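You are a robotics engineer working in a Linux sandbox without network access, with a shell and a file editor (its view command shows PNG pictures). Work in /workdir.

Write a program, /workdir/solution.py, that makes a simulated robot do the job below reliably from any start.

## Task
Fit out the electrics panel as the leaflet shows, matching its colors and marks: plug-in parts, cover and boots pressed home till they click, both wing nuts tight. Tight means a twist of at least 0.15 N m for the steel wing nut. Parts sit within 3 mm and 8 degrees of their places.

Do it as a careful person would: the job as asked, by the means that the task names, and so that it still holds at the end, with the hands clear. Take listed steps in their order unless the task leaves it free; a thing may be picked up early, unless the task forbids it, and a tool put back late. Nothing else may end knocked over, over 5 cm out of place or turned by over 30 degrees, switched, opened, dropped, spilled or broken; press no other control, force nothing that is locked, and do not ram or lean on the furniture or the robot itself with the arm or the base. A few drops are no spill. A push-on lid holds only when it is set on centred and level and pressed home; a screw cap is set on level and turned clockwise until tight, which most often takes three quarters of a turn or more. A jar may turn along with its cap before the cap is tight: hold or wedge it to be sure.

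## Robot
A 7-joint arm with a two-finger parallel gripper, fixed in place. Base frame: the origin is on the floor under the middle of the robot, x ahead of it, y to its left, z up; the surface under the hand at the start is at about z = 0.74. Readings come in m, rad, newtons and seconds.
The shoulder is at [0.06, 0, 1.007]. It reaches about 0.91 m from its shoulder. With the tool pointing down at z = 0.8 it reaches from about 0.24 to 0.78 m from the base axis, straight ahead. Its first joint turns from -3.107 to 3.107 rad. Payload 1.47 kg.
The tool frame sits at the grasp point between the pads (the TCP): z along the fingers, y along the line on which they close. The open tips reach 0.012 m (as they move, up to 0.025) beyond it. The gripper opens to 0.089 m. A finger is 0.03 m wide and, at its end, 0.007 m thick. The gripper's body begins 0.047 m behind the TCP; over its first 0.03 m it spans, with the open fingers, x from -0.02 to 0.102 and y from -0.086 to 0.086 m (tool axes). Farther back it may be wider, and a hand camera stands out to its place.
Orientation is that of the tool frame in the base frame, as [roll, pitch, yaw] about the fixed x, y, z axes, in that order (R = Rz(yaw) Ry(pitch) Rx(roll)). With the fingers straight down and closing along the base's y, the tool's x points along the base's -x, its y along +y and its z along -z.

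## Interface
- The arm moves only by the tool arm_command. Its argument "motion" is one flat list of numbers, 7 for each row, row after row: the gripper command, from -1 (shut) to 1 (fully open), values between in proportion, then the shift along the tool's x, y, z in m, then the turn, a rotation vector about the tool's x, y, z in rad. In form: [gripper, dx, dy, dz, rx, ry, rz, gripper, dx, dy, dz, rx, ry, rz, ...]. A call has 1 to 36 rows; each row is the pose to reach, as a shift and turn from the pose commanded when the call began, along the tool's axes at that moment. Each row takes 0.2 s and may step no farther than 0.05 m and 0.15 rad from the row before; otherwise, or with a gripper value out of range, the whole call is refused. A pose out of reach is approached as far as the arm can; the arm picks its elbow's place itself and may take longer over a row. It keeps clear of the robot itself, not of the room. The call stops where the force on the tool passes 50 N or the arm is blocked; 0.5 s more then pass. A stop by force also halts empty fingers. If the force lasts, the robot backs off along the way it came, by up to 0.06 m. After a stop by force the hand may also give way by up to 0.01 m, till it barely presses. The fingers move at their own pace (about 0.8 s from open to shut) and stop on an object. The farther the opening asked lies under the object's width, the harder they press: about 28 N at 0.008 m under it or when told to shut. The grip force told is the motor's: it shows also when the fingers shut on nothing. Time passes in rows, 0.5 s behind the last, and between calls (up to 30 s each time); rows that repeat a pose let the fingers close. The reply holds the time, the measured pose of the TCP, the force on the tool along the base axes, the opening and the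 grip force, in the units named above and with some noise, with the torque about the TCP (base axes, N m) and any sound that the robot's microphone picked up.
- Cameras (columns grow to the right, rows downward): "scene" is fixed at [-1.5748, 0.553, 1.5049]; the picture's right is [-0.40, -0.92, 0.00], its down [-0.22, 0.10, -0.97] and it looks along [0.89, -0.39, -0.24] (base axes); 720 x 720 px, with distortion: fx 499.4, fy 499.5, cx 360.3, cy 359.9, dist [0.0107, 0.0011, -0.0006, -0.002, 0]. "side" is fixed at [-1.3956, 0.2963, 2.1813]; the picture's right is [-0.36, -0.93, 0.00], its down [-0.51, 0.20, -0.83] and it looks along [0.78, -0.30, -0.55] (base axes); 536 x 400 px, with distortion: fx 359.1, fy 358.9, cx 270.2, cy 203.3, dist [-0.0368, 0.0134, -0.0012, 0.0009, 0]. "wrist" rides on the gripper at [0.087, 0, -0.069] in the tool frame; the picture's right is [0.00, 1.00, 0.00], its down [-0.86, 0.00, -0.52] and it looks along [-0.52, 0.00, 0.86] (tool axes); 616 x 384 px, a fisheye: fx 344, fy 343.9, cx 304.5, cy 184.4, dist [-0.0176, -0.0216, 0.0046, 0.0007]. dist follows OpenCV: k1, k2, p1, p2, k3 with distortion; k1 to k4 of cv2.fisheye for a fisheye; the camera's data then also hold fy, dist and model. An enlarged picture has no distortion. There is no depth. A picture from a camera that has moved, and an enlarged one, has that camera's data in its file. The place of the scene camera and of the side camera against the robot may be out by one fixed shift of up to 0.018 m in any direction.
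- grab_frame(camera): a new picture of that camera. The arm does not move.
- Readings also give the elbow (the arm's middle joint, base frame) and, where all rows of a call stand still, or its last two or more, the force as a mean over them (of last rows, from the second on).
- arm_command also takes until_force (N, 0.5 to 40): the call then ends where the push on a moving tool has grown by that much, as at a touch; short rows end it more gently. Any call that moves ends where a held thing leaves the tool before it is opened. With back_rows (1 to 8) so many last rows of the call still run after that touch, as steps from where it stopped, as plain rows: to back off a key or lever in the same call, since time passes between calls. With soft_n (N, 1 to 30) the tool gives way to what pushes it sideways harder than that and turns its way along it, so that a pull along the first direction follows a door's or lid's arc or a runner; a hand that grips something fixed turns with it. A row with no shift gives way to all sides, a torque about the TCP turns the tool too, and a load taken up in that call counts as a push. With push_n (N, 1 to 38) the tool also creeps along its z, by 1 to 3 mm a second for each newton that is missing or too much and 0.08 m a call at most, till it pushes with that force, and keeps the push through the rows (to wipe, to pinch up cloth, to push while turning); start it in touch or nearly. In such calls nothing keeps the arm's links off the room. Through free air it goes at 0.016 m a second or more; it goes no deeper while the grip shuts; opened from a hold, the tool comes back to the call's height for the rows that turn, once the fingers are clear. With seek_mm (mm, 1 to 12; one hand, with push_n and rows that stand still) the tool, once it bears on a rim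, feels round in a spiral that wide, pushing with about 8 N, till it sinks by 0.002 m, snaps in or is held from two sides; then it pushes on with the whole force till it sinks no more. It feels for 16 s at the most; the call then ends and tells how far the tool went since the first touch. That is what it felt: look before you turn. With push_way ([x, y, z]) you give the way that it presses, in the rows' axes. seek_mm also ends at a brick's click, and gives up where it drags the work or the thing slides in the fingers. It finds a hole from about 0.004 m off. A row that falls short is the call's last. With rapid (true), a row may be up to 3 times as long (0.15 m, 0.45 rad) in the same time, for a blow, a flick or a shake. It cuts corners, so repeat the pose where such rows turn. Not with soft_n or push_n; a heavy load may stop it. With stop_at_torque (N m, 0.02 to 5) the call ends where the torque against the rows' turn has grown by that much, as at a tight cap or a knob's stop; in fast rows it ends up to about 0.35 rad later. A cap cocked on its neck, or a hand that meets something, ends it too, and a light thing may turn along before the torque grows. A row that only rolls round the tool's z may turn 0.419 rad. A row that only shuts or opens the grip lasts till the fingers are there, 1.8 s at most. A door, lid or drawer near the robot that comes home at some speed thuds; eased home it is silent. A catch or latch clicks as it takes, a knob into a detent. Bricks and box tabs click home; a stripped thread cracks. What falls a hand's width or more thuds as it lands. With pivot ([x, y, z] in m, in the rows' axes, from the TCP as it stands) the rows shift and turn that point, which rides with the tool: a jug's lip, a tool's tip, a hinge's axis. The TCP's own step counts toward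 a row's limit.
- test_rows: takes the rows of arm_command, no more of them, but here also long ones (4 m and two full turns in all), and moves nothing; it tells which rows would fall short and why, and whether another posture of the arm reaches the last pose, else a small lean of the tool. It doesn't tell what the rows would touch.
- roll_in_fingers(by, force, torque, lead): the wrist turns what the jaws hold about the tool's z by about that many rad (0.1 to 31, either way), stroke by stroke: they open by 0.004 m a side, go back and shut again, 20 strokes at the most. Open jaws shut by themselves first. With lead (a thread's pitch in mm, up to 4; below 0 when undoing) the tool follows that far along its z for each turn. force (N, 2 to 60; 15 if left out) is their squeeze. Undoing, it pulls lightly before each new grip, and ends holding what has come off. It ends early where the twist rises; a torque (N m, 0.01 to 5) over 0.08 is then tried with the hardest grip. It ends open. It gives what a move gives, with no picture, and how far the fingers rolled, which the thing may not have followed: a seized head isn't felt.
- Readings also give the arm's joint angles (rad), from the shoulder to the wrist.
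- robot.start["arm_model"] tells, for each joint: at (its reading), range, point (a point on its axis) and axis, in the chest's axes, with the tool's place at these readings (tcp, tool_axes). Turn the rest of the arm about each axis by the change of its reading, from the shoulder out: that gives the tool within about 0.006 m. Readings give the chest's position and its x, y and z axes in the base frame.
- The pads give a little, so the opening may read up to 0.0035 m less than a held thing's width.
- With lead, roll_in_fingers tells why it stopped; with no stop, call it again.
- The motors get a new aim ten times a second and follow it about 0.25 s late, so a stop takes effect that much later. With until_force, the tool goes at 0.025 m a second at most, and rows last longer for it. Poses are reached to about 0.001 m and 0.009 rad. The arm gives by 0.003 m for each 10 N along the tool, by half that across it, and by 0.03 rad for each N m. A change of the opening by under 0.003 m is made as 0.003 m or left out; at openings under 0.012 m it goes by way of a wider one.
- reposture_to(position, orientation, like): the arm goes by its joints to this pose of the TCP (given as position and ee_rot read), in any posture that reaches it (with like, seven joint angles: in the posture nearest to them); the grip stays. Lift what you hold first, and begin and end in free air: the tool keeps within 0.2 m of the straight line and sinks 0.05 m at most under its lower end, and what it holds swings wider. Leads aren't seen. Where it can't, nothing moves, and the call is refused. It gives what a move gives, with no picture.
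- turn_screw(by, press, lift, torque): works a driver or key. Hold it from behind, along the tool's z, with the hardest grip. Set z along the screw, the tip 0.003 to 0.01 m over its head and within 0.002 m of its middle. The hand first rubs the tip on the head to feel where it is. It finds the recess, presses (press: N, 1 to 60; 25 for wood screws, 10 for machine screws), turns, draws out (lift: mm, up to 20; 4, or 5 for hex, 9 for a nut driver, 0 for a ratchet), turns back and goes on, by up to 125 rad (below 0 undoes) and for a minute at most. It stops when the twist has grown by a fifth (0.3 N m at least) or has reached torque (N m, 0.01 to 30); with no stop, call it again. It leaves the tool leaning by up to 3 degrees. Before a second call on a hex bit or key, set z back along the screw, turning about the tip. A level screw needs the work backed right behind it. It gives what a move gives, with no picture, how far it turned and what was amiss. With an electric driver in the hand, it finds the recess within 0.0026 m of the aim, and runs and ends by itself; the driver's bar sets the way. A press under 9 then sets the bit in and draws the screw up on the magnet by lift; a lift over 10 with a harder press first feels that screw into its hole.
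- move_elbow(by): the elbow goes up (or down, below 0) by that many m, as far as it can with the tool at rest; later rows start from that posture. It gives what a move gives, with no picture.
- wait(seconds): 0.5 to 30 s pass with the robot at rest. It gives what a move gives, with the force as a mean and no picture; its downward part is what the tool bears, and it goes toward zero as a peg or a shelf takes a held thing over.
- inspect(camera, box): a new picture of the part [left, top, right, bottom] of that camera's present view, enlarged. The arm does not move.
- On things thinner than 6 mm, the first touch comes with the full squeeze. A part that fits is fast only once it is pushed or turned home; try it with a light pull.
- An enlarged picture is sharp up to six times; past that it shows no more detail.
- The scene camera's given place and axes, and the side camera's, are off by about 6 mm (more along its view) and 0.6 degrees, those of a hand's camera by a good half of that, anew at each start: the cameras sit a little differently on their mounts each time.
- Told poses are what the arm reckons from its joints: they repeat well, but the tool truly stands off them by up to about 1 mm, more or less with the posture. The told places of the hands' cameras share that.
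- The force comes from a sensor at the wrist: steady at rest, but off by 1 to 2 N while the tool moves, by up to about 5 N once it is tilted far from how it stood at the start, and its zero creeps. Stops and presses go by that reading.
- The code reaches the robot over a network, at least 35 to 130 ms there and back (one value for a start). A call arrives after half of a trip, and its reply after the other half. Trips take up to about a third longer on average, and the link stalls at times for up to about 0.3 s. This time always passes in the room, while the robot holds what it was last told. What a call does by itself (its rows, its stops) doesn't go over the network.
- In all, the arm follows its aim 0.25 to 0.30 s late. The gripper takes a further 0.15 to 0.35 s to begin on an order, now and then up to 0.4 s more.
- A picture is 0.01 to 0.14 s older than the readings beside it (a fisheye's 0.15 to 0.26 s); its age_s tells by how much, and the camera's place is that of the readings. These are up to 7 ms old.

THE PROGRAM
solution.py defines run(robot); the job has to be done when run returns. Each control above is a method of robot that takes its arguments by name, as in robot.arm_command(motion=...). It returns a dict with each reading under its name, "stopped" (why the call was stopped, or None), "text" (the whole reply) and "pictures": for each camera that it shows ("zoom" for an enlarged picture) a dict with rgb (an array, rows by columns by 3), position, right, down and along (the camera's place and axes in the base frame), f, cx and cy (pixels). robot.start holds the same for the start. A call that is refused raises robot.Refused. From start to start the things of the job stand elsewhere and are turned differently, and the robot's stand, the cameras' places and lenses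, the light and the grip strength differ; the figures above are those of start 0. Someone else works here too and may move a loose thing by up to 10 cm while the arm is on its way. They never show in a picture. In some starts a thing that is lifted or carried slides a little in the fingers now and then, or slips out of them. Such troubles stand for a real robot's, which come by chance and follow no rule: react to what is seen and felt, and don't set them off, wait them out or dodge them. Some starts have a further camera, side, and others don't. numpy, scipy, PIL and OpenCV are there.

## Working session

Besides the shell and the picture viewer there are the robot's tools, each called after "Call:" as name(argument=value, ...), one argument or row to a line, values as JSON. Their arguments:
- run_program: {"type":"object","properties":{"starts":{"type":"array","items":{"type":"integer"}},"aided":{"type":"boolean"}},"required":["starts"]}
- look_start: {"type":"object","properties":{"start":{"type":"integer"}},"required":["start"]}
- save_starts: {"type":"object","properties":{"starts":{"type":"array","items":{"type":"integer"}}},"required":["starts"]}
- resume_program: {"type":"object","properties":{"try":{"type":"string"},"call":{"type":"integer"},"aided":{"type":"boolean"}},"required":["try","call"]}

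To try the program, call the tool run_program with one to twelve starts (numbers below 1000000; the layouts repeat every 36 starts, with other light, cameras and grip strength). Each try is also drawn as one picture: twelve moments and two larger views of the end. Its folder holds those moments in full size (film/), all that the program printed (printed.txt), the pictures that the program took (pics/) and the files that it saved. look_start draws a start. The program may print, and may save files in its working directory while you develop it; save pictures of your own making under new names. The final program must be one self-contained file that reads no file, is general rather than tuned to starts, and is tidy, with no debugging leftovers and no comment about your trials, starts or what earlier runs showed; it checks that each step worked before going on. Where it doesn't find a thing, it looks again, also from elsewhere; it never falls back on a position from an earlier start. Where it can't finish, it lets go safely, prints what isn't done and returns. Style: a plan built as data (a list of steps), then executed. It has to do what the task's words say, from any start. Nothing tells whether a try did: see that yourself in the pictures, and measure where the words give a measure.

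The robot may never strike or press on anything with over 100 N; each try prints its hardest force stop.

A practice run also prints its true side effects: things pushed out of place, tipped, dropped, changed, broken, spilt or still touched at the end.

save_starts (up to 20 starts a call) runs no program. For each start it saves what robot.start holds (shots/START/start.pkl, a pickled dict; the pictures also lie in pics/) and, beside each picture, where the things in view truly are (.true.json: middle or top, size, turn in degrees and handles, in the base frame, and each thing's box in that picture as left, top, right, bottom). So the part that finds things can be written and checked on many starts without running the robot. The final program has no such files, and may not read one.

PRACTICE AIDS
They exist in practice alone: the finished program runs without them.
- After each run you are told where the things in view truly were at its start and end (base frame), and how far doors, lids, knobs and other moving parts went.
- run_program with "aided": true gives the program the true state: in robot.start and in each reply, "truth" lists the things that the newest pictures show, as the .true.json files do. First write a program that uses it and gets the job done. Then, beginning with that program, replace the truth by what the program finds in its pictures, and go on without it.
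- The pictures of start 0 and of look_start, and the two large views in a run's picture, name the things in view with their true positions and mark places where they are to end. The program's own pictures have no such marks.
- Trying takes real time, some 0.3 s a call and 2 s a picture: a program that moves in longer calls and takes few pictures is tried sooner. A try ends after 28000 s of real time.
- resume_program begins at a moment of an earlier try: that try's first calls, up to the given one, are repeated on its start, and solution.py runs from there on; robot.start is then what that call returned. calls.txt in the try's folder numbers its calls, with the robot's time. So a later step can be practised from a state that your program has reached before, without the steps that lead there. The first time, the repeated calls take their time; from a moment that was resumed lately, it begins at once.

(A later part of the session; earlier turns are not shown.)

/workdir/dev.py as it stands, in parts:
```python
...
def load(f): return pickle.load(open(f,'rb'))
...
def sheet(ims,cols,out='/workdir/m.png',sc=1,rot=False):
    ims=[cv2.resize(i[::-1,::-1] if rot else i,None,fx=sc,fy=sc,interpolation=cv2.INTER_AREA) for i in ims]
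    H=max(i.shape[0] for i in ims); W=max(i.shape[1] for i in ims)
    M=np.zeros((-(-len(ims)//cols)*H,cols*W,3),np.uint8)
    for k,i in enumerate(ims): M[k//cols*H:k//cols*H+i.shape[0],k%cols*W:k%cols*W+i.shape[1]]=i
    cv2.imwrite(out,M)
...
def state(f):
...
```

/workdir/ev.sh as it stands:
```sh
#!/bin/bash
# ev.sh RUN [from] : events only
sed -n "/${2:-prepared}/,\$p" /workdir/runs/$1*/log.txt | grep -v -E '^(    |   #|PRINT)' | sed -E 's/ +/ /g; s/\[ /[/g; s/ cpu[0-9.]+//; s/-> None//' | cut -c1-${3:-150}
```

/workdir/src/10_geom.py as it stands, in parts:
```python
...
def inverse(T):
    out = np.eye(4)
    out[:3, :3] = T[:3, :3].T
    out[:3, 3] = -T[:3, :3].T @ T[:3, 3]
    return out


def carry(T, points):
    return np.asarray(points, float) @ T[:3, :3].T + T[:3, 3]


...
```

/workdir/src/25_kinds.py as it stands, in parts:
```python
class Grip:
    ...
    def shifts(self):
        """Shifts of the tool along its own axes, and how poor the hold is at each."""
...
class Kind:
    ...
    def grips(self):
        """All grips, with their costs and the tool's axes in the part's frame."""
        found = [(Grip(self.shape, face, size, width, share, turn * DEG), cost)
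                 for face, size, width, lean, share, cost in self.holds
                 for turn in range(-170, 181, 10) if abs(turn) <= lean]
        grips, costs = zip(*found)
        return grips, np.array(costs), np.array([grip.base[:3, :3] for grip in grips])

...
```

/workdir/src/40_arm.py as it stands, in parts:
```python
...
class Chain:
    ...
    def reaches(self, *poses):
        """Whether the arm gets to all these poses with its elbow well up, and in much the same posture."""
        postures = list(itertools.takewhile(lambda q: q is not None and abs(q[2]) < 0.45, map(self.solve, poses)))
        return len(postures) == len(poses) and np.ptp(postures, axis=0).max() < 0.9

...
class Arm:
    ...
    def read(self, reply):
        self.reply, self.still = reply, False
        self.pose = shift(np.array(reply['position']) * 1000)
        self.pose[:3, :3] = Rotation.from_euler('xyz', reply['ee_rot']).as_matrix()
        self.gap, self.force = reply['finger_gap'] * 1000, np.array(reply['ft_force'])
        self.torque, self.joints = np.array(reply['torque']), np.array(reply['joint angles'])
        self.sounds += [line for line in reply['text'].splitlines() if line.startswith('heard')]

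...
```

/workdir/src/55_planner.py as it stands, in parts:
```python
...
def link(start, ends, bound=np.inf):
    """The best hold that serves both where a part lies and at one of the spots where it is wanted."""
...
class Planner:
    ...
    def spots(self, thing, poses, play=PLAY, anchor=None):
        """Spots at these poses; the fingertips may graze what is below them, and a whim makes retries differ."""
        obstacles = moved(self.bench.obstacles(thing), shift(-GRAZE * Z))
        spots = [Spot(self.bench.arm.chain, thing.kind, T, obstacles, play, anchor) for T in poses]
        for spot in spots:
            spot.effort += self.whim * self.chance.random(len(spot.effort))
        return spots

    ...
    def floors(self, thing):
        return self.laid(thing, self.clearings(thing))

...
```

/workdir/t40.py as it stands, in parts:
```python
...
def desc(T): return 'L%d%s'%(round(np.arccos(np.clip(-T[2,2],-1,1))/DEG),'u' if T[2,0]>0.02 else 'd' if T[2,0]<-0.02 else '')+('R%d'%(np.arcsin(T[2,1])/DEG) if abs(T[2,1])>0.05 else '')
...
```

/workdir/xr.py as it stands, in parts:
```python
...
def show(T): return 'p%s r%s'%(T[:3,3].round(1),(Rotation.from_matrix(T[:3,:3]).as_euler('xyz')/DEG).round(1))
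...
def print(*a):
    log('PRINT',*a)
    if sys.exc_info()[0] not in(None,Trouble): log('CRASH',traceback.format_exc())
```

```bash
cd /workdir; cat src/30_vision.py src/35_search.py
```

```text
# ---------------------------------------------------------------- pictures

# Colours as shares of the table's, the spread of their hue and of their lightness, and how far shade deepens
# and glare bleaches them.
PAINTS = {
    'slate': ((0.42, 0.48, 0.62), 0.035, 0.4, None), 'black': ((0.28, 0.29, 0.34), 0.035, 0.5, None),
    'white': ((1.15, 1.21, 1.38), 0.016, 0.3, None), 'metal': ((1.0, 1.06, 1.25), 0.018, 0.6, None),
    'clear': ((0.78, 0.81, 0.87), 0.011, 0.3, None), 'table': ((1.0, 1.0, 1.0), 0.008, 0.4, None),
    'rust': ((0.87, 0.37, 0.27), 0.035, 0.4, None), 'wood': ((0.82, 0.65, 0.47), 0.016, 0.5, None),
    'blue': ((0.33, 0.58, 1.17), 0.035, 0.6, (-0.2, 0.25)), 'red': ((1.05, 0.32, 0.34), 0.03, 0.6, (-0.2, 0.45)),
    'orange': ((1.14, 0.62, 0.19), 0.035, 0.5, (0, 0.2)), 'yellow': ((1.2, 1.1, 0.42), 0.022, 0.5, (-0.3, 0.25)),
    'beige': ((1.11, 0.96, 0.73), 0.012, 0.35, (-0.05, 0.2)), 'green': ((0.37, 0.92, 0.56), 0.04, 0.6, (-0.45, 0.3)),
}


def tone(rgb):
    total = rgb.sum(-1, keepdims=True) + 0.06
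    return np.concatenate([(rgb[..., ::2] + 0.02) / total, np.log(total)], -1)


def table_tint(rgb):
    """The colour of the table, taken as the commonest of the warm, light ones in a picture."""
    pixels = rgb[::4, ::4].reshape(-1, 3).astype(np.float32)
    warmth = pixels[:, 1] - pixels[:, 2] + 0.2 * pixels.sum(1)
    return np.median(pixels[warmth >= np.percentile(warmth, 70)], axis=0)


def camera_pose(picture):
    T = shift(np.asarray(picture['position']) * 1000)
    T[:3, :3] = Rotation.from_matrix(np.column_stack([picture[axis] for axis in ('right', 'down', 'along')])).as_matrix()
    return T


class View:
    """An undistorted picture with the pose of the camera that took it."""

    def __init__(self, picture, mount=np.eye(4), cover=(), tint=None):
        self.rgb = np.asarray(picture['rgb'], np.uint8)
        self.tint = tint if tint is not None else table_tint(self.rgb)
        self.told = camera_pose(picture)
        self.focal, self.centre = picture['f'], np.array([picture['cx'], picture['cy']])
        self.cover = list(cover)
        self.layers = {}
        self.lines = np.full((*self.rgb.shape[:2], 2), 100, np.uint8)
        self.remount(mount)

    def remount(self, mount):
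        self.pose = self.told @ mount
        self.eye = self.pose[:3, 3]

    def project(self, points):
        local = (points - self.eye) @ self.pose[:3, :3]
        return local[..., :2] / np.maximum(local[..., 2:], 1.0) * self.focal + self.centre

    def rays(self, pixels):
        flat = (np.asarray(pixels, float) - self.centre) / self.focal
        return np.concatenate([flat, np.ones_like(flat[..., :1])], -1) @ self.pose[:3, :3].T

    def ground(self, pixels, height):
        rays = self.rays(pixels)
        return self.eye + rays * ((height - self.eye[2]) / np.minimum(rays[..., 2:], -1e-3))

    def scale(self, point):
        """Pixels to the millimetre at a point."""
        return self.focal / max((point - self.eye) @ self.pose[:3, 2], 1.0)

    def holds(self, pixels, border=2):
        size = np.array(self.rgb.shape[1::-1])
        return ((pixels > border) & (pixels < size - 1 - border)).all(-1)

    def slopes(self, pixels, blur):
        """Colour gradients at some pixels; the root evens them out between dark and bright things."""
        blur = 2 ** (round(2 * np.log2(np.clip(blur, 1, 12))) / 2)
        stride = round(blur / 1.25)
        if blur not in self.layers:
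            soft = cv2.GaussianBlur(16 * np.sqrt(self.rgb + np.float32(8)), (0, 0), blur)
            self.layers[blur] = [np.rint(cv2.Sobel(soft, cv2.CV_32F, *d)[::stride, ::stride] * 16 * blur).astype(np.int16)
                                 for d in ((1, 0), (0, 1))]
        return [sample(layer, pixels / stride) / np.float32(128) for layer in self.layers[blur]]

    def likeness(self, paint):
        """How near each pixel comes to a paint, from 0 to 250."""
        if paint not in self.layers:
            colour, hue, light, gloss = PAINTS[paint]
            pure = tone(np.array(colour))
            glare = (tone(np.array(PAINTS['white'][0])) - pure) * (1, 1, 0)
            root = np.linalg.cholesky(np.linalg.inv(np.diag([hue, hue, light]) ** 2 + np.outer(glare, glare) * 0.2 ** 2)).T / 2
            off, glare = cv2.transform(self.tones(), np.column_stack([root, -root @ pure])), np.float32(root @ glare)
            if gloss:
                off -= np.clip(off @ glare / (glare @ glare), *gloss)[..., None] * glare
            self.layers[paint] = np.rint(250 / (1 + cv2.transform(off * off, np.ones((1, 3)))) ** 2).astype(np.uint8)
        return self.layers[paint]

    def tones(self):
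        if 'tone' not in self.layers:
            self.layers['tone'] = tone(cv2.GaussianBlur(self.rgb / np.float32(self.tint), (0, 0), 1.0)).astype(np.float16)
        return self.layers['tone'].astype(np.float32)

    def contrast(self, pixels, normals, blur):
        """Strength of the edges that cross the normals at these pixels."""
        dx, dy = self.slopes(pixels, blur)
        nx, ny = normals[..., :1].astype(np.float32), normals[..., 1:].astype(np.float32)
        across, along = (np.sqrt(np.einsum('...i,...i', v, v)) for v in (dx * nx + dy * ny, dy * nx - dx * ny))
        return np.maximum(across - 1.5 * along, 0)

    def busyness(self, scale):
        """How near each pixel is to edges that no known thing accounts for, from 0 to 250."""
        if 'busy' not in self.layers:
            pixels = np.dstack(np.meshgrid(*(np.arange(0, size, 2) for size in self.rgb.shape[1::-1])))
            strength = sum((slope ** 2).sum(-1) for slope in self.slopes(pixels, 0.5 * scale))
            fresh = strength / (strength + 30) * (self.lines[::2, ::2] == 100).all(-1)
            near = np.clip(cv2.GaussianBlur(np.float32(fresh), (0, 0), 1.5 * scale) / 0.3, 0, 1)
            self.layers['busy'] = cv2.resize(np.uint8(250 * near ** 2), self.rgb.shape[1::-1])
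        return self.layers['busy']

    def discount(self, shape, T, others=()):
        """Notes where a known thing's edges run, so that they don't speak for another."""
        points, pixels, normals, _ = self.edges(shape, T, others)
        for point, pixel, (x, y) in zip(points, pixels, normals):
            scale = self.scale(point)
            ends = np.rint(pixel + np.outer((1, -1), (y, -x)) * scale * shape.step / 2).astype(int).tolist()
            cv2.line(self.lines, *ends, (200 * x * x, 100 + 200 * x * y), int(min(2 * scale, 4 + scale)) + 1)

    def novelty(self, pixels, normals):
        x, y = normals.T
        alike = np.einsum('...i,...i', sample(self.lines, pixels) / 100 - 1, np.column_stack([x * x - y * y, 2 * x * y]))
        return 1 - 0.75 * np.clip(alike, 0, 1) ** 4

    def edges(self, shape, T, others=()):
        points, along, outer = shape.outline(T, self.eye, [*self.cover, *others])
        pixels = self.project(points)
        tangent = unit(self.project(points + 0.1 * along) - pixels)
        keep = self.holds(pixels, 4)
        return points[keep], pixels[keep], (tangent[:, ::-1] * (1, -1))[keep], outer[keep]


def sample(image, pixels):
    flat = np.asarray(pixels, np.float32).reshape(-1, 2)
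    count = len(flat)
    flat = np.resize(flat, (count // 1024 + 1, 1024, 2))
    values = cv2.remap(image, flat, None, cv2.INTER_LINEAR, borderMode=cv2.BORDER_REPLICATE)
    return values.reshape(-1, *image.shape[2:])[:count].reshape(pixels.shape[:-1] + image.shape[2:])


def match_edges(view, shape, T, reach, others=()):
    """Pairs the model's edges with the picture's: points, lever rows (mm to mm), offsets and weights."""
    points, pixels, normals, outer = view.edges(shape, T, others)
    if not len(points):
        return np.zeros((0, 3)), np.zeros((0, 3)), np.zeros(0), np.zeros(0)
    scale = view.scale(points.mean(0))
    width = max(reach * scale, 2.0)
    steps = np.linspace(-width, width, 21)
    line = pixels[:, None] + normals[:, None] * steps[:, None]
    strength = view.contrast(line, normals[:, None], width / 6)
    peak = (strength[:, 1:-1] >= strength[:, :-2]) & (strength[:, 1:-1] > strength[:, 2:])
    merit = peak * np.sqrt(strength[:, 1:-1]) * np.exp(-1.2 * (steps[1:-1] / width) ** 2)
    rows, best = np.arange(len(points)), merit.argmax(1) + 1
    before, at, after = (strength[rows, best + k] for k in (-1, 0, 1))
    offset = steps[best] + 0.5 * (after - before) / np.maximum(2 * at - before - after, 1e-6) * width / 10
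    weight = (merit.max(1) > 0) * at ** 2 / (at ** 2 + 25) * np.where(outer, 1.0, 0.6)
    local = (points - view.eye) @ view.pose[:3, :3]
    rows = np.column_stack([normals, -(normals * local[:, :2]).sum(1) / local[:, 2]])
    rows = rows * view.focal / local[:, 2:] / scale @ view.pose[:3, :3].T
    return points, rows, np.clip(offset, -width, width) / scale, weight


def robust_step(rows, offsets, weights, reach, prior, drift):
    """Least squares that drops outliers; the prior pulls the unknowns toward -drift."""
    step = np.zeros(rows.shape[1])
    for limit in (1.2, 0.8, 0.6, 0.5):
        trust = weights * np.maximum(1 - ((offsets - rows @ step) / (limit * reach)) ** 2, 0) ** 2
        trust /= (0.3 + 0.5 * reach) ** 2
        step = np.linalg.solve(rows.T @ (rows * trust[:, None]) + prior,
                               rows.T @ (trust * offsets) - prior @ drift)
    return step


def fit(shape, T, views, slack, reaches=(3, 2, 1, 0.6, 0.4), others=(), axes=np.eye(3)):
    """Moves a pose until its edges lie on those in the views.

    The slack tells how far it may shift (mm) along and turn (degrees) about the given axes.
    """
    prior = np.diag(1 / (np.array(slack) * [1, 1, 1, DEG, DEG, DEG]) ** 2)
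    drift = np.zeros(6)
    for reach in reaches:
        middle = carry(T, shape.middle)
        points, rows, offsets, weights = joined([match_edges(v, shape, T, reach, others) for v in views])
        rows = np.hstack([rows @ axes, cross(points - middle, rows) @ axes])
        step = robust_step(rows, offsets, weights, reach, prior, drift)
        drift += step
        T = shift(middle + axes @ step[:3]) @ spin(axes @ step[3:]) @ shift(-middle) @ T
    return T


def fit_mount(sightings, mount, T, reaches):
    """Finds how the camera sits on its mount together with the pose of the panel.

    A sighting is a view, a shape, its pose (None for the panel's) and, if known, where the view itself shows it.
    """
    prior = np.diag(1 / np.array([50, 50, 50, 0.002, 0.002, 1, 8, 8, 8, 0.02, 0.02, 0.02]) ** 2)
    for reach in reaches:
        blocks = []
        for view, shape, held, shown in sightings:
            view.remount(mount)
            pose = T if held is None else held
            near = pose if shown is None else view.pose @ shown
            points, rows, offsets, weights = match_edges(view, shape, near, reach if shown is None else 1.0)
            offsets = offsets + (rows * (points - carry(pose @ inverse(near), points))).sum(1)
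            axes = view.pose[:3, :3]
            panel = np.hstack([rows, cross(points - T[:3, 3], rows)]) * (held is None)
            camera = -np.hstack([rows @ axes, cross(points - view.eye, rows) @ axes])
            blocks.append((np.hstack([panel, camera]), offsets, weights))
        drift = np.r_[0, 0, 0, cross(Z, T[:3, 2])[:2], 0, mount[:3, 3], rotvec(mount)]
        step = robust_step(*joined(blocks), reach, prior, drift)
        T = shift(T[:3, 3] + step[:3]) @ spin(step[3:6]) @ shift(-T[:3, 3]) @ T
        mount = mount @ shift(step[6:9]) @ spin(step[9:])
    for view, *_ in sightings:
        view.remount(mount)
    return mount, T


def agreement(kind, T, view, blur, others=(), offsets=np.zeros((1, 2)), most=400):
    """How well a view shows a thing's edges and its paints at each pixel offset, and how much of it is in view."""
    points, pixels, normals, outer = (a[::1 + len(a) // most] for a in view.edges(kind.shape, T, others))
    spots, weights, paints = kind.shape.faces(T, view.eye, [*view.cover, *others])
    spots = view.project(spots)
    weights = weights * view.holds(spots)
    if len(points) < 5 or not weights.any():
        return np.zeros((2, len(offsets))), 0.0
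    pixels = pixels + offsets[:, None]
    strength = view.contrast(pixels, normals, blur * view.scale(points.mean(0))) ** 2
    support = strength / (strength + kind.edge ** 2) * view.novelty(pixels, normals)
    shares = np.where(outer, 1.0, 0.4)[:, None] * (normals @ np.linalg.eigh(normals.T @ normals)[1]) ** 2
    edges = np.sqrt((support @ shares.sum(1) / shares.sum()) * (support @ shares / (shares.sum(0) + 1e-9)).min(1))
    colours = sum(sample(view.likeness(paint), spots[paints == paint] + offsets[:, None]) @ weights[paints == paint]
                  for paint in set(paints))
    return np.array([edges, colours / 250 / weights.sum()]), weights.sum()


def rating(kind, T, views, others=(), play=0.8):
    """How well the views agree with a thing at this pose, from 0 to 1; each view may be off by some play."""
    total, weight = np.zeros(2), 1e-6
    for view in views:
        steps = np.linspace(-play, play, 5) * view.scale(T[:3, 3])
        shares, seen = agreement(kind, T, view, 0.3, others, np.array(list(itertools.product(steps, steps))), 200)
        total, weight = total + seen * shares[:, shares[0].argmax()], weight + seen
    return total[0] / weight * np.sqrt(total[1] / weight)


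def exposure(shape, T, views, others):
    """Falls from 1 toward 0 where most of a thing would be hidden, or outside the picture, in all views."""
    shares = [0.0]
    for view in views:
        points, weights, _ = shape.faces(T, view.eye, others)
        shares.append(weights @ view.holds(view.project(points)) / shape.faces(T, view.eye)[1].sum())
    return min(1.0, 1.6 * max(shares))


def ranked(rated):
    return sorted(rated, key=lambda item: -item[0])


def sweep(kind, view, ground, reach, others=()):
    """The likeliest rough poses of a thing on a patch of ground, with their odds: a few usual ones and one of each odd sort."""
    grain = kind.shape.radius / 11
    steps = np.arange(-(reach // grain), reach // grain + 1) * grain
    moves = np.array([(x, y, 0) for x in steps for y in steps]) @ ground[:3, :3].T
    middle = carry(ground, kind.rests[0][2, 3] * Z)
    offsets = view.project(middle + moves) - view.project(middle)
    found = collections.defaultdict(list)
    for index, rest in enumerate(kind.rests):
        turns = kind.turns if abs(rest[2, 2]) > 0.99 else 1
        for yaw in np.arange(0, 360 / turns, 12 if turns < 12 else 360):
            T = ground @ spin(yaw * DEG * Z) @ rest
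            edges, colours = agreement(kind, T, view, 0.7 * grain, others, offsets, most=70)[0]
            merit = edges * np.sqrt(colours)
            found[index if index >= kind.usual else 0].append((merit.max(), shift(moves[merit.argmax()]) @ T))
    return [(0.8 if odd else 1.0, T) for odd, poses in found.items() for _, T in ranked(poses)[:1 if odd else 3]]


def align(kind, T, view, reach, others=()):
    """Shifts a pose on the level to where a view agrees with it best."""
    middle, steps = carry(T, kind.shape.middle), np.linspace(-reach, reach, 25)
    moves = np.array([(x, y, 0) for x in steps for y in steps])
    edges, colours = agreement(kind, T, view, reach / 16, others, view.project(middle + moves) - view.project(middle), 200)[0]
    return shift(moves[np.argmax(edges * np.sqrt(colours))]) @ T


def settle(kind, T, views, others=(), loose=1.0):
    """Fits a rough pose of a lying thing to the views."""
    grain = kind.shape.radius / 11
    reaches = np.geomspace(2 * grain, max(0.5, 1.2 / max(view.scale(T[:3, 3]) for view in views)), 5)
    tilt = loose if len(kind.rests) > 1 else 0.1
    return fit(kind.shape, T, views, (10, 10, 0.3 * loose, tilt, tilt, 15), reaches, others)


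def blobs(kind, view, height, count, others=()):
    """Places where a view has most of a kind's chief paint outside other things, with how much."""
    scale = view.scale(view.ground(np.array(view.rgb.shape[1::-1]) / 2, height))
    size = 0.7 * scale * np.sqrt(np.ptp(carry(kind.rests[0], kind.shape.hull)[:, :2], axis=0).prod())
    paint = view.likeness(kind.paint).copy()
    if kind.shape.radius < 20:
        paint = cv2.multiply(paint, view.busyness(scale), scale=1 / 250)
    for shape, T in others:
        corners = np.clip(view.project(carry(T, shape.hull)), -9000, 9000)
        cv2.fillConvexPoly(paint, cv2.convexHull(corners.astype(np.int32)), 0)
    shrink = min(1.0, 12 / size)
    paint, bare = (cv2.resize(image / np.float32(250), None, fx=shrink, fy=shrink, interpolation=cv2.INTER_AREA)
                   for image in (paint, view.likeness('table')))
    size *= shrink
    merit = cv2.GaussianBlur(paint, (0, 0), 0.35 * size) - 0.7 * cv2.GaussianBlur(paint, (0, 0), size)
    rows, columns = np.nonzero((merit == ndimage.maximum_filter(merit, int(1.5 * size))) & (merit > 0.04))
    best = np.argsort(-merit[rows, columns])[:count]
    rows, columns = rows[best], columns[best]
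    points = view.ground((np.column_stack([columns, rows]) + 0.5) / shrink - 0.5, height)
    return list(zip(merit[rows, columns], points, cv2.GaussianBlur(bare, (0, 0), 1.3 * size)[rows, columns]))


def find_leaflet(panel, views):
    """The leaflet's pose: where its foot parts white paper from bare table, behind the panel."""
    grid = np.array(list(itertools.product(range(260, 380, 6), range(-180, 181, 8))))
    along = np.linspace(-205, 205, 11)
    paper = [(-93, y, 6) for y in along] + [(-96 + h / 2, y, h) for y in (-205, 205) for h in range(15, 90, 15)]
    table = [(-102, y, 0) for y in along] + [(x, y, 0) for y in (-220, 220) for x in range(-96, -66, 6)]
    best = (0.0, None)
    for yaw in np.arange(-15, 16, 2) * DEG:
        total = seen = 0
        for view, (paint, spots) in itertools.product(views, (('metal', paper), ('table', table))):
            pixels = view.project(carry(panel, carry(spin(yaw * Z), spots) + np.c_[grid, 0 * grid[:, 0]][:, None]))
            inside = view.holds(pixels)
            total, seen = total + (sample(view.likeness(paint), pixels) * inside).sum(1, float), seen + inside.sum(1)
        merit = total / (seen + 5)
        if merit.max() > best[0]:
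            best = merit.max(), panel @ shift(*grid[merit.argmax()], 0) @ spin(yaw * Z)
    return best[1]
```

```bash
cd /workdir; cat > t60.py <<'EOF'
exec(open('t40.py').read().split("if __name__")[0])
j=state('runs/051_start172/state1582.pkl'); b=j.bench; p=j.planner; P=b.panel.pose
t=[t for t in b.things if t.name=='wing nut' and not t.fixed][0]
print(show(inverse(P)@t.pose), t.pose[:3,3], (inverse(P)@t.pose)[:3,:3])
print('low',carry(inverse(P)@t.pose,t.shape.hull)[:,2].min())
s,=p.spots(t,[t.pose])
rows=[]
for i in np.argsort(s.effort)[:400]:
    if np.isinf(s.effort[i]): break
    g=s.grips[i]
    if not len(g.shifts[0]): continue
    c=s.tightness(i)+g.shifts[1]; o=c.argmin()
    rows.append((s.effort[i]+c[o],s.effort[i],s.tightness(i)[o],g.shifts[1][o],g.width,desc(t.pose@g.base),s.reaches(i,o)))
for r in sorted(rows)[:12]: print(r)
for r in sorted(rows,key=lambda r:r[1])[:8]: print(r)
print(link(s,p.floors(t)).cost)
EOF
python3 t60.py; sed -n 1,60p src/20_models.py
```

```text
p=[-204.43  131.32    7.29] r=[90.19 15.17 46.95] [259.59 257.43 747.45] [[ 0.66  0.18  0.73]
 [ 0.71  0.19 -0.68]
 [-0.26  0.97 -0.  ]]
low 0.7280422042502925
(np.float64(0.6998174550431959), np.float64(0.3022998173040379), np.float64(0.337517637739158), np.float64(0.06), 33.2, 'L1', np.True_)
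(np.float64(0.6998174550431959), np.float64(0.302299817304038), np.float64(0.337517637739158), np.float64(0.06), 33.2, 'L1', np.True_)
(np.float64(1.2606594463765786), np.float64(0.33535540470128167), np.float64(0.6862299676012227), np.float64(0.2390740740740742), 33.2, 'L10d', np.True_)
(np.float64(1.2606594463765786), np.float64(0.33535540470128167), np.float64(0.6862299676012227), np.float64(0.2390740740740742), 33.2, 'L10u', np.True_)
(np.float64(1.2606594463765788), np.float64(0.335355404701282), np.float64(0.6862299676012227), np.float64(0.2390740740740742), 33.2, 'L10d', np.True_)
(np.float64(1.2606594463765788), np.float64(0.335355404701282), np.float64(0.6862299676012227), np.float64(0.2390740740740742), 33.2, 'L10u', np.True_)
(np.float64(inf), np.float64(0.4345221110307051), np.float64(inf), np.float64(0.22438271604938273), 33.2, 'L20u', np.True_)
(np.float64(inf), np.float64(0.43452211103070526), np.float64(inf), np.float64(0.22438271604938273), 33.2, 'L20u', np.True_)
(np.float64(inf), np.float64(0.4681083211921008), np.float64(inf), np.float64(0.22438271604938273), 33.2, 'L20d', np.True_)
(np.float64(inf), np.float64(0.46810832119210133), np.float64(inf), np.float64(0.22438271604938273), 33.2, 'L20d', np.True_)
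(np.float64(inf), np.float64(0.47613496094821506), np.float64(inf), np.float64(0.155), 33.2, 'L7R7', np.True_)
(np.float64(inf), np.float64(0.47613496094821556), np.float64(inf), np.float64(0.155), 33.2, 'L7R-7', np.True_)
(np.float64(0.6998174550431959), np.float64(0.3022998173040379), np.float64(0.337517637739158), np.float64(0.06), 33.2, 'L1', np.True_)
(np.float64(0.6998174550431959), np.float64(0.302299817304038), np.float64(0.337517637739158), np.float64(0.06), 33.2, 'L1', np.True_)
(np.float64(1.2606594463765786), np.float64(0.33535540470128167), np.float64(0.6862299676012227), np.float64(0.2390740740740742), 33.2, 'L10d', np.True_)
(np.float64(1.2606594463765786), np.float64(0.33535540470128167), np.float64(0.6862299676012227), np.float64(0.2390740740740742), 33.2, 'L10u', np.True_)
(np.float64(1.2606594463765788), np.float64(0.335355404701282), np.float64(0.6862299676012227), np.float64(0.2390740740740742), 33.2, 'L10u', np.True_)
(np.float64(1.2606594463765788), np.float64(0.335355404701282), np.float64(0.6862299676012227), np.float64(0.2390740740740742), 33.2, 'L10d', np.True_)
(np.float64(inf), np.float64(0.4345221110307051), np.float64(inf), np.float64(0.22438271604938273), 33.2, 'L20u', np.True_)
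(np.float64(inf), np.float64(0.43452211103070526), np.float64(inf), np.float64(0.22438271604938273), 33.2, 'L20u', np.True_)
inf


# ---------------------------------------------------------------- the kit (mm)

DECK, RACK_TOP, RIB, ROD_TOP, CHAMFER = 26.0, 15.0, 15.0, 111.0, 0.9
FUSES = ('green', 'red', 'yellow', 'beige', 'blue', 'white')
ALONG_X, ALONG_Y = frame(X, -Y), frame(Y, X)
RELAY_BLADES = ((8, 0, ALONG_Y), (0, 8.4, ALONG_X), (0, -8.4, ALONG_X), (-8.4, 0, ALONG_X))
FLASHER_BLADES = ((-8, 0, ALONG_Y), (2, 8.4, ALONG_X), (2, -8.4, ALONG_X))
FUSE_BLADES = ((4.6, 0, ALONG_X), (-4.6, 0, ALONG_X))
WING = np.array([(5.5, 1.5), (10.1, 2.9), (15.9, 8.3), (16.8, 13.1), (14.4, 16.8), (10.4, 16.2), (5.7, 9)])


def panel_shape():
    s, rim = Shape(2.0).box(-0.5, 3, 200, 308, 0, 6, bevel=0.8), DECK - CHAMFER
    for x, y in ((0, 95), (0, 143), (80, 25), (-85, 25), (70, -132), (-45, -143)):
        s.patch(rectangle(x, y, 30, 24), 6, 'slate')
    s.box(58, -59, 54, 84, 6, rim).cap(CHAMFER).mark(rectangle(58, -59, 7.5, 41.5), rim)
    for k, (blades, paint) in enumerate([(RELAY_BLADES, 'blue')] * 3 + [(FLASHER_BLADES, 'white')]):
        s.box(-6, 11 - 45 * k, 34, 34, 6, rim).cap(CHAMFER).mark(rectangle(-21.4, 11 - 45 * k, 2.5, 22), rim + 0.3)
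        s.patch(rectangle(-6, 11 - 45 * k, 34, 40), rim, paint)
        for x, y, way in blades:
            s.mark(rectangle(x - 6, y + 11 - 45 * k, *((7.5, 2.3) if way is ALONG_X else (2.3, 7.5))), rim)
    s.box(-62, -59.5, 27.7, 117, 17, rim).cap(CHAMFER).box(-62, -59.5, 36, 125, 6, 17, bevel=0.5)
    for k, colour in enumerate(FUSES):
        s.mark(rectangle(-90.5, -12 - 19 * k, 16, 16), 6.1, colour).mark(rectangle(-62, -12 - 19 * k, 15.5, 2.1), rim)
    for side in (1, -1):
        s.box(side * 58.5, 95, 3, 66, 6, 21.5).cylinder(side * 70, 95, 3, 6, ROD_TOP, bevel=1.0)
        s.mark(rectangle(side * 44, 50, 16, 16), 6.1, 'red' if side > 0 else 'black')
        for y in (-140.7, 147):
            s.cylinder(-0.5 + side * 89, y, 5, 6, 8.5, bevel=1.2)
        for y in (63.5, 126.5):
            s.box(side * 43.5, y, 27, 3, 6, 21.5)
    return s.done()


def with_blades(s, blades, length, width):
    w, tip = width / 2, -length
    outline = np.array([(-w, 0), (-w, tip + 1.8), (1.4 - w, tip), (w - 1.4, tip), (w, tip + 1.8), (w, 0)])
    for x, y, way in blades:
        s.prism(outline, -0.42, 0.42, 'metal', at=shift(x, y, 0) @ way)
    return s.done()


def relay_shape():
    s = Shape(1.5).box(0, 0, 27.9, 27.9, 0, 25, 'black', bevel=1.0).mark(rectangle(-10, 0, 4, 22.2), 25.2, 'white')
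    return with_blades(s, RELAY_BLADES, 11, 6.4)


def flasher_shape():
    s = Shape(1.5).cylinder(0, 0, 15, 0, 30, 'orange', bevel=1.2).mark(rectangle(-8.7, 0, 4, 16), 30.2, 'black')
    return with_blades(s, FLASHER_BLADES, 11, 6.4)


def fuse_shape(colour):
    s = Shape(1.0).box(0, 0, 18.95, 5.06, 3, 12.3, colour, bevel=0.4).box(0, 0, 14.4, 4.2, 0, 3, colour)
    return with_blades(s, FUSE_BLADES, 6.6, 5.3)


def nut_shape():
```

```bash
cd /workdir; grep -n 'bring TROUBLE' -B14 -A22 runs/051_start147/log.txt | sed -E 's/ +/ /g; s/\[ /[/g' | cut -c1-150; ls runs/051_start147/v02*.jpg | tr '\n' ' '
```

```text
196- #216 t291 rep p[60.2 -81.6 205.4] F[-0.3 -0.2 0.5] M[-0.02 -0.08 0. ] g36.8 
197- #219 t296 rep p[68.3 -37.9 205.9] F[0. -0.1 0.3] M[0.02 0.01 0. ] g36.8 
198-examine(relay) -> 0.75 p[55.7 -52.7 60. ] r[-90.1 -0.2 -152. ] TRUE[0.5 -0.9 -1. ] tilt90 cpu0.7
199-next_move(relay) -> move 2.6 w28 -> L70u p[-6. -79. 30.] r[0. 0. 0.] cpu0.0
200- #222 t300 rep p[65.3 -70.1 128.9] F[0. 0.1 0.3] M[-0.02 -0.06 0.02] g36.8 
201- #223 t301 arm1 p[65. -70. 111.8] F[-0.3 0.2 0.2] M[-0.05 -0.08 0.03] g36.8 
202- #226 t303 arm1 p[65.3 -71.4 104.5] F[-0.2 0.3 0.5] M[-0.07 -0.08 0.02] g36.8 
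203- #227 t305 arm6 {'until_force': 6} p[64.9 -71.4 76.5] F[-0.3 -0.3 0.3] M[0.02 -0.09 -0.01] g36.8 
204- #228 t307 arm2 p[64.9 -71.4 76.3] F[0.2 0. 0.8] M[0.03 -0.06 -0.01] g28.1 
205- #229 t308 arm3 p[64.9 -71.4 111.3] F[-0.1 -0.2 -0.6] M[0.02 -0.04 -0.01] g28.1 
206-take(relay) -> None pick L20d cpu0.2
207- #230 t309 arm1 p[65.1 -70.5 129. ] F[0. 0.5 0.3] M[-0.09 -0.08 0.02] g28.1 
208- #231 t314 rep p[-5.7 -95. 128.4] F[-0.1 0.1 -0.6] M[-0.03 -0.06 0.04] g28.1 
209- #232 t315 arm3 p[-4.8 -94.9 69.7] F[-1. 0.5 7.3] M[-0.05 -0.12 0.04] g20.9 
210:bring TROUBLE the relay is not in the fingers
211-PRINT trying again: the relay is not in the fingers
212- #233 t316 arm3 p[-6.8 -94.4 88.3] F[-1. -0.1 0.6] M[-0.11 -0.18 -0.05] g13.9 stopped in row 3: the held thing left the tool 
213-recover() -> None cpu0.0
214- #234 t319 rep p[19.7 -82.9 146.6] F[0.1 -0.1 -0.4] M[0.01 -0.02 0.02] g18.3 
215- #235 t322 rep p[61.2 -81.5 205.5] F[-0.3 0.4 0.8] M[-0.09 -0.09 0. ] g18.3 
216- #238 t326 rep p[68.7 -39.8 206.3] F[-0.1 -0.1 1. ] M[0.05 -0.01 -0.01] g18.3 
217-examine(relay) -> 0.16 p[77. -55.3 57. ] r[0.2 -0. 88.9] TRUE[-73.8 -45.2 -32. ] tilt0 cpu2.2
218- #241 t333 rep p[-1.7 -124.9 384.7] F[-0.3 0.2 0.6] M[-0.03 -0.04 -0.02] g18.3 
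219- #244 t338 rep p[13.4 -70.9 385.2] F[-0.3 0. 0.1] M[-0.02 -0.05 -0.01] g18.3 
220-search(relay) -> [13] cpu20.7
221- #247 t363 rep p[5.5 -118.1 185.6] F[-0.6 0.2 0.9] M[-0.1 -0.12 -0.01] g18.3 
222- #250 t367 rep p[34.2 -99.4 186.1] F[-0.3 0.2 0.9] M[0. -0.08 0.01] g18.3 
223-examine(relay) -> 0.19 p[13.6 -88.8 39.9] r[71. -89.8 -2.1] TRUE[-8.3 -21.3 0.3] tilt42 cpu1.8
224- #253 t372 rep p[-207.8 -48.7 164.5] F[0. 0. 0.5] M[0.02 -0.04 0. ] g18.3 
225- #256 t375 rep p[-226.9 -20. 164.7] F[0.1 0.2 0.4] M[-0.01 0.03 -0.02] g18.3 
226-examine(relay) -> 0.17 p[-236.6 -38.5 3.3] r[-0.2 0. -89.9] TRUE[160.3 163.8 22.7] tilt0 cpu1.7
227- #259 t380 rep p[46.9 8.9 165.5] F[0.1 0.1 0.9] M[0.01 0.02 -0.02] g18.3 
228- #262 t384 rep p[66.9 -18.7 165.4] F[-0.2 0.3 0.6] M[-0.03 -0.07 0.03] g18.3 
229-examine(relay) -> 0.20 p[41.9 -24.7 17.8] r[90. -0.2 174.5] TRUE[-23. -47.6 14.4] tilt0 cpu3.1
230- #265 t390 rep p[23.5 -6.3 400.7] F[0.3 -0.3 0.2] M[0.03 0.09 -0.01] g18.3 
231- #268 t395 rep p[25.9 -114.7 400.7] F[0.2 -0.2 0.7] M[-0.06 -0.01 0.02] g18.3 
232-search(relay) -> [13] cpu15.7
runs/051_start147/v0201.jpg runs/051_start147/v0209.jpg runs/051_start147/v0210.jpg runs/051_start147/v0218.jpg runs/051_start147/v0221.jpg runs/051_start147/v0225.jpg runs/051_start147/v0237.jpg runs/051_start147/v0240.jpg runs/051_start147/v0243.jpg runs/051_start147/v0246.jpg runs/051_start147/v0249.jpg runs/051_start147/v0252.jpg runs/051_start147/v0255.jpg runs/051_start147/v0258.jpg runs/051_start147/v0261.jpg runs/051_start147/v0264.jpg runs/051_start147/v0267.jpg runs/051_start147/v0270.jpg runs/051_start147/v0273.jpg runs/051_start147/v0276.jpg runs/051_start147/v0279.jpg runs/051_start147/v0282.jpg runs/051_start147/v0285.jpg runs/051_start147/v0288.jpg runs/051_start147/v0291.jpg runs/051_start147/v0294.jpg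 runs/051_start147/v0297.jpg 
```

```bash
cd /workdir; cat > t61.py <<'EOF'
exec(open('dev.py').read())
ims=[cv2.resize(load(f'runs/051_start147/v{n:04d}.pkl')['rgb'][:,:,::-1].copy(),(560,560)) for n in (243,246,249,252)]
sheet(ims,2,rot=True)
EOF
python3 t61.py; grep -E 'v|examine' runs/051_start147/log.txt | grep -n '0.22 p\[-8' ; grep -n -B3 '0.22 p\[-8' runs/051_start147/log.txt | cut -c1-100
```

```text
(no output)
```

View /workdir/m.png

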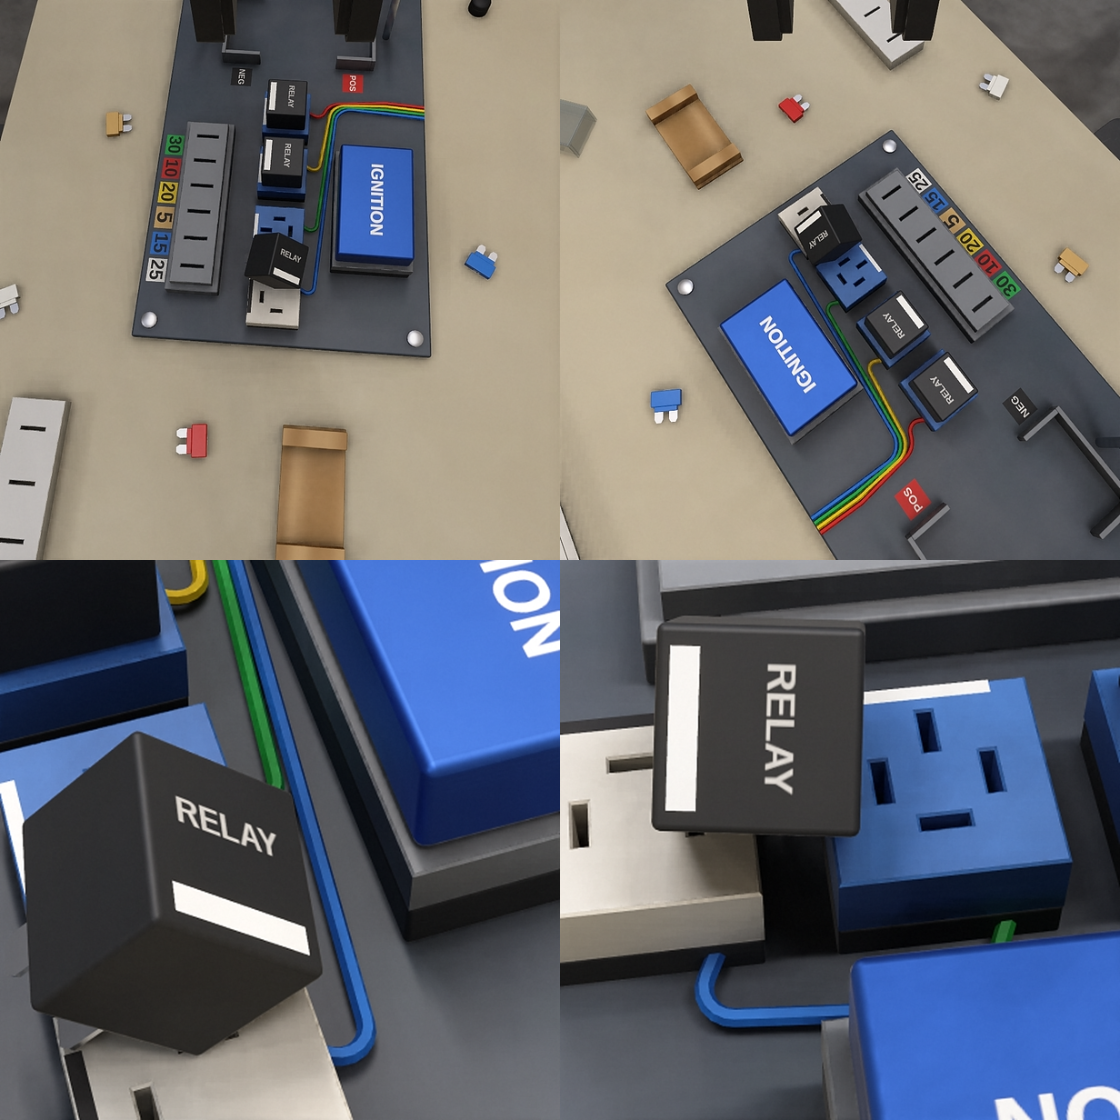

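```bash
cd /workdir; for r in 051_start145 051_start146 050_start121 050_start138; do echo "## $r"; ./ev.sh $r 'after step 11' 150 | sed '/after step 12/q' | grep -v -E '^(===|next_move)' | awk '/^lower/{printf "%s ",$3; next}{print}' ; done; echo; for d in runs/05[01]_*; do sed -n '/after step 11/,/after step 12/p' $d/log.txt | grep -E '^lower' | tail -1 | cut -c12-17 | tr '\n' ' '; done
```

```text
## 051_start145
examine(cover) -> 0.63 p[187. -293.4 -1.2] r[-0.2 -0.1 155.3]
take(cover)  pick L0
bring() -> p[-62.2 -58.5 17. ] r[0. 0. 0.] in-hand change p[0.3 0.3 0.3] r[0.1 0. -0. ]
8.85 8.25 8.25 8.55 8.35 7.75 8.15 8.65 7.95 recover() 
examine(cover) -> 0.62 p[0.8 -419.5 -1.8] r[-0.2 -0.1 154.7]
take(cover)  pick L0
bring() -> p[-62.4 -59.1 17. ] r[0. 0. 179.9] in-hand change p[0.3 -0.1 0.3] r[-0.1 0. 0. ]
7.71 9.51 7.11 9.41 8.41 8.61 7.91 8.31 8.51 recover() 
examine(cover) -> 0.56 p[1.8 -419.8 -1.8] r[-0.2 -0.1 154.3]
take(cover)  pick L0
bring() -> p[-62.4 -58.6 17. ] r[0. 0. -0.] in-hand change p[0.5 0. 0.5] r[-0. 0. -0.2]
2.02 press(cover) -> True
## 051_start146
examine(cover) -> 0.76 p[143.5 -182.4 -0.3] r[0.1 -0.1 5.8] TRUE[-0.4 -0.5 -0.6] tilt0
take(cover)  pick L0
bring() -> p[-61.9 -59.2 17. ] r[-0. -0. -179.9] in-hand change p[0.1 0.4 0.1] r[0.1 -0. -0. ]
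8.51 7.71 8.71 8.51 8.01 7.01 8.61 8.31 7.41 recover() 
examine(cover) -> 0.61 p[-139.5 421.3 0.9] r[0.1 -0.1 5.7] TRUE[0.3 -0.1 -0.6] tilt0
take(cover)  pick L0
bring() -> p[-62. -59.3 17. ] r[0. 0. 0.1] in-hand change p[0.1 0.2 0.1] r[0. 0. -0.]
2.10 press(cover) -> True
## 050_start121
examine(cover) -> 0.79 p[141.5 -41.2 -0.1] r[0.1 0. -1.5]
take(cover)  pick L0
bring() -> p[-62.4 -59.8 17. ] r[0. -0. -0.] in-hand change p[0.2 -0. 0.2] r[0. 0. 0.]
8.89 8.39 8.19 8.69 8.69 7.79 8.09 7.89 7.99 recover() 
examine(cover) -> 0.66 p[-38.9 -360.2 -0.4] r[0.1 0. -1.7]
take(cover)  pick L0
bring() -> p[-62.2 -59.6 17. ] r[0. 0. -0.] in-hand change p[0.1 -0. 0. ] r[-0. 0. 0.1]
2.21 press(cover) -> True
## 050_start138
examine(cover) -> 0.69 p[221.2 -314.9 -0.6] r[0.1 -0.1 62.5]
take(cover)  pick L30u
bring() -> p[-62.5 -59.2 17. ] r[0. -0. 180.] in-hand change p[0. 0.1 0. ] r[0.1 -0. -0.2]
8.63 8.83 8.23 8.43 8.63 8.33 8.73 7.63 8.53 recover() 
examine(cover) -> 0.67 p[79.6 401.2 0.5] r[0.1 -0.1 62.6]
take(cover)  pick L10u
bring() -> p[-62.5 -59.4 17. ] r[-0. -0. 0.1] in-hand change p[0.2 0.2 0.2] r[0.1 -0. -0.3]
2.05 press(cover) -> True

1.85   1.93   2.21   2.15   2.11   2.32   2.23   2.05   2.02   2.10   2.38   1.74   2.63   2.30   2.07   
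```

```bash
cd /workdir; for r in 051_start145 051_start146 050_start121 050_start138; do echo "## $r"; sed -n '/after step 11/,/after step 12/p' runs/$r/log.txt | grep -A1 -E "until_force': 8" | grep -v '^--' | sed -E "s/ +/ /g; s/\[ /[/g; s/ cpu.*//; s/\{[^}]*\}//; s/stopped.*//; s/t[0-9]+ arm[0-9]+//" | paste - - | awk 'NR<=9 || /-> 2/' | cut -c1-120; done; ls runs/051_start145/v08[5-9]*.jpg runs/051_start145/v09[0-2]*.jpg | tr '\n' ' '
```

```text
## 051_start145
 #878   p[-61.5 -59.1 54.8] F[-0.1 0.1 -0.4] M[-0.03 -0.01 0. ] g33.8 	lower() -> 8.85
 #881   p[-62.2 -57.8 54.2] F[-0.1 0.1 0.3] M[-0.06 0.02 -0.02] g33.8 	lower() -> 8.25
 #884   p[-62. -60.5 54.2] F[0. 0. -0.3] M[-0.01 0. 0. ] g33.8 	lower() -> 8.25
 #887   p[-63.7 -59.7 54.5] F[0.4 0.2 0.1] M[0.02 0.03 -0.01] g33.8 	lower() -> 8.55
 #890   p[-60.8 -59.8 54.3] F[0.4 -0.2 -0.2] M[0.02 0.05 -0.01] g33.8 	lower() -> 8.35
 #893   p[-62.8 -57.7 53.7] F[-0.1 0.1 0.8] M[-0.12 0.01 0.01] g33.8 	lower() -> 7.75
 #896   p[-61.6 -62.7 54.1] F[0.1 -0.3 -0.1] M[0.04 0.02 0.01] g33.8 	lower() -> 8.15
 #899   p[-60.6 -57.2 54.6] F[0.3 0.2 0.4] M[-0.03 0. -0.01] g33.8 	lower() -> 8.65
 #902   p[-62.9 -61.9 53.9] F[0.2 0.3 0.6] M[0.07 -0.02 -0.01] g33.8 	lower() -> 7.95
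 #982   p[-62.2 -60.7 48.5] F[-0.6 0.2 1.1] M[-0.01 0. -0.01] g33.8 	lower() -> 2.02
## 051_start146
 #877   p[-61.2 -61.3 54.2] F[0.7 -0.4 1.2] M[0.07 0.08 0. ] g33.9 	lower() -> 8.51
 #880   p[-61.6 -59.7 53.4] F[0.5 -0.4 0.4] M[0.04 0.06 0.01] g33.9 	lower() -> 7.71
 #883   p[-61.3 -63.2 54.4] F[0.7 -0.4 1. ] M[0.1 0.14 0. ] g33.9 	lower() -> 8.71
 #886   p[-63. -61.8 54.2] F[0.5 -0.4 0.5] M[0.04 0.06 0.01] g33.9 	lower() -> 8.51
 #889   p[-60.6 -62.1 53.7] F[0.2 -0.3 1.2] M[0.01 0.01 0.02] g33.9 	lower() -> 8.01
 #892   p[-61.9 -59.3 52.7] F[0.5 -0.3 0.2] M[0.01 0.04 0.02] g33.9 	lower() -> 7.01
 #895   p[-61.8 -63.6 54.3] F[0.4 -0.4 1.6] M[0.19 0.13 -0.03] g33.9 	lower() -> 8.61
 #898   p[-60.3 -60.1 54. ] F[0.4 -0.5 1.2] M[0.03 0.05 -0.01] g33.9 	lower() -> 8.31
 #901   p[-62.5 -64.5 53.1] F[0.6 -0.3 0.6] M[0.03 0.09 0. ] g33.9 	lower() -> 7.41
 #931   p[-62.2 -60.6 47.9] F[0.9 -0.3 2.8] M[0.07 0.16 0.01] g33.9 	lower() -> 2.10
## 050_start121
 #905   p[-61.2 -57.7 55.3] F[1.2 -0.4 -0.4] M[0.06 0.19 0.03] g33.9 	lower() -> 8.89
 #908   p[-61.7 -58.8 54.8] F[0.7 -0.3 0.8] M[0.11 0.22 0.04] g33.9 	lower() -> 8.39
 #911   p[-62. -56.1 54.6] F[0.3 -0.9 1.2] M[0. 0.04 0.02] g33.9 	lower() -> 8.19
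 #914   p[-60.7 -57.1 55.1] F[0.9 -0.3 0.9] M[0.1 0.14 0.01] g33.9 	lower() -> 8.69
 #917   p[-63.6 -57.2 55.1] F[0.6 -0.6 -0.2] M[0.08 0.1 0.02] g33.9 	lower() -> 8.69
 #920   p[-62. -59.9 54.2] F[0.6 -0.1 0.6] M[0.1 0.2 0.02] g33.9 	lower() -> 7.79
 #923   p[-62.8 -55.7 54.5] F[1.2 -0.4 0.4] M[0.05 0.04 0.06] g33.9 	lower() -> 8.09
 #926   p[-63. -60.1 54.3] F[0.8 -0.5 0.9] M[0.15 0.19 0. ] g33.9 	lower() -> 7.89
 #929   p[-61.8 -55.3 54.4] F[0.4 -1.2 1.3] M[0. 0.09 0.01] g33.9 	lower() -> 7.99
 #958   p[-62.2 -58.6 47.9] F[0.9 -0.6 0.3] M[0.05 0.12 0.03] g33.9 	lower() -> 2.21
## 050_start138
 #997   p[-62. -67. 56.1] F[-0.5 0.6 0.6] M[-0.16 -0.09 0. ] g34.0 	lower() -> 8.63
 #1000   p[-61.6 -65.8 56.3] F[-0.3 0.5 0.5] M[-0.12 -0.07 0. ] g34.0 	lower() -> 8.83
 #1003   p[-62.6 -67.9 55.7] F[-0.8 0.2 1.6] M[-0.04 -0.01 -0.03] g34.0 	lower() -> 8.23
 #1006   p[-63.5 -66.5 55.9] F[-0.5 1.1 0.4] M[-0.08 -0.08 -0.01] g34.0 	lower() -> 8.43
 #1009   p[-61.2 -67.3 56.1] F[-0.1 0.5 0.7] M[-0.1 -0.05 -0.01] g34.0 	lower() -> 8.63
 #1012   p[-63.2 -64.5 55.8] F[-0.9 0.4 1.2] M[-0.16 -0.11 -0.03] g34.0 	lower() -> 8.33
 #1015   p[-61.9 -68.7 56.2] F[-0.3 0.3 0.7] M[-0.11 -0.04 0.01] g34.0 	lower() -> 8.73
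 #1018   p[-62.1 -64.3 55.1] F[-0.8 0.5 0. ] M[-0.14 -0.07 -0.01] g34.0 	lower() -> 7.63
 #1021   p[-63.1 -69.2 56. ] F[-0.4 0.7 1.6] M[0.01 0.01 -0.07] g34.0 	lower() -> 8.53
 #1051   p[-62.9 -62.1 47.6] F[-0.3 0.5 0.8] M[-0.1 -0.06 -0.02] g34.0 	lower() -> 2.05
runs/051_start145/v0859.jpg runs/051_start145/v0862.jpg runs/051_start145/v0866.jpg runs/051_start145/v0875.jpg runs/051_start145/v0876.jpg runs/051_start145/v0911.jpg runs/051_start145/v0914.jpg runs/051_start145/v0918.jpg runs/051_start145/v0927.jpg runs/051_start145/v0928.jpg 
```

```bash
cd /workdir; cat > t61.py <<'EOF'
exec(open('dev.py').read())
ims=[cv2.resize(cv2.imread(f'runs/{r}/v{n:04d}.jpg'),(560,560)) for r,n in [('051_start145',862),('051_start145',866),('051_start145',875),('051_start146',int(sys.argv[1])),('051_start146',int(sys.argv[2])),('051_start146',int(sys.argv[3]))]]
sheet(ims,3)
EOF
ls runs/051_start146/v08[5-7]*.jpg | tr '\n' ' '; python3 t61.py 861 865 874
```

```text
runs/051_start146/v0858.jpg runs/051_start146/v0861.jpg runs/051_start146/v0865.jpg runs/051_start146/v0874.jpg runs/051_start146/v0875.jpg 
```

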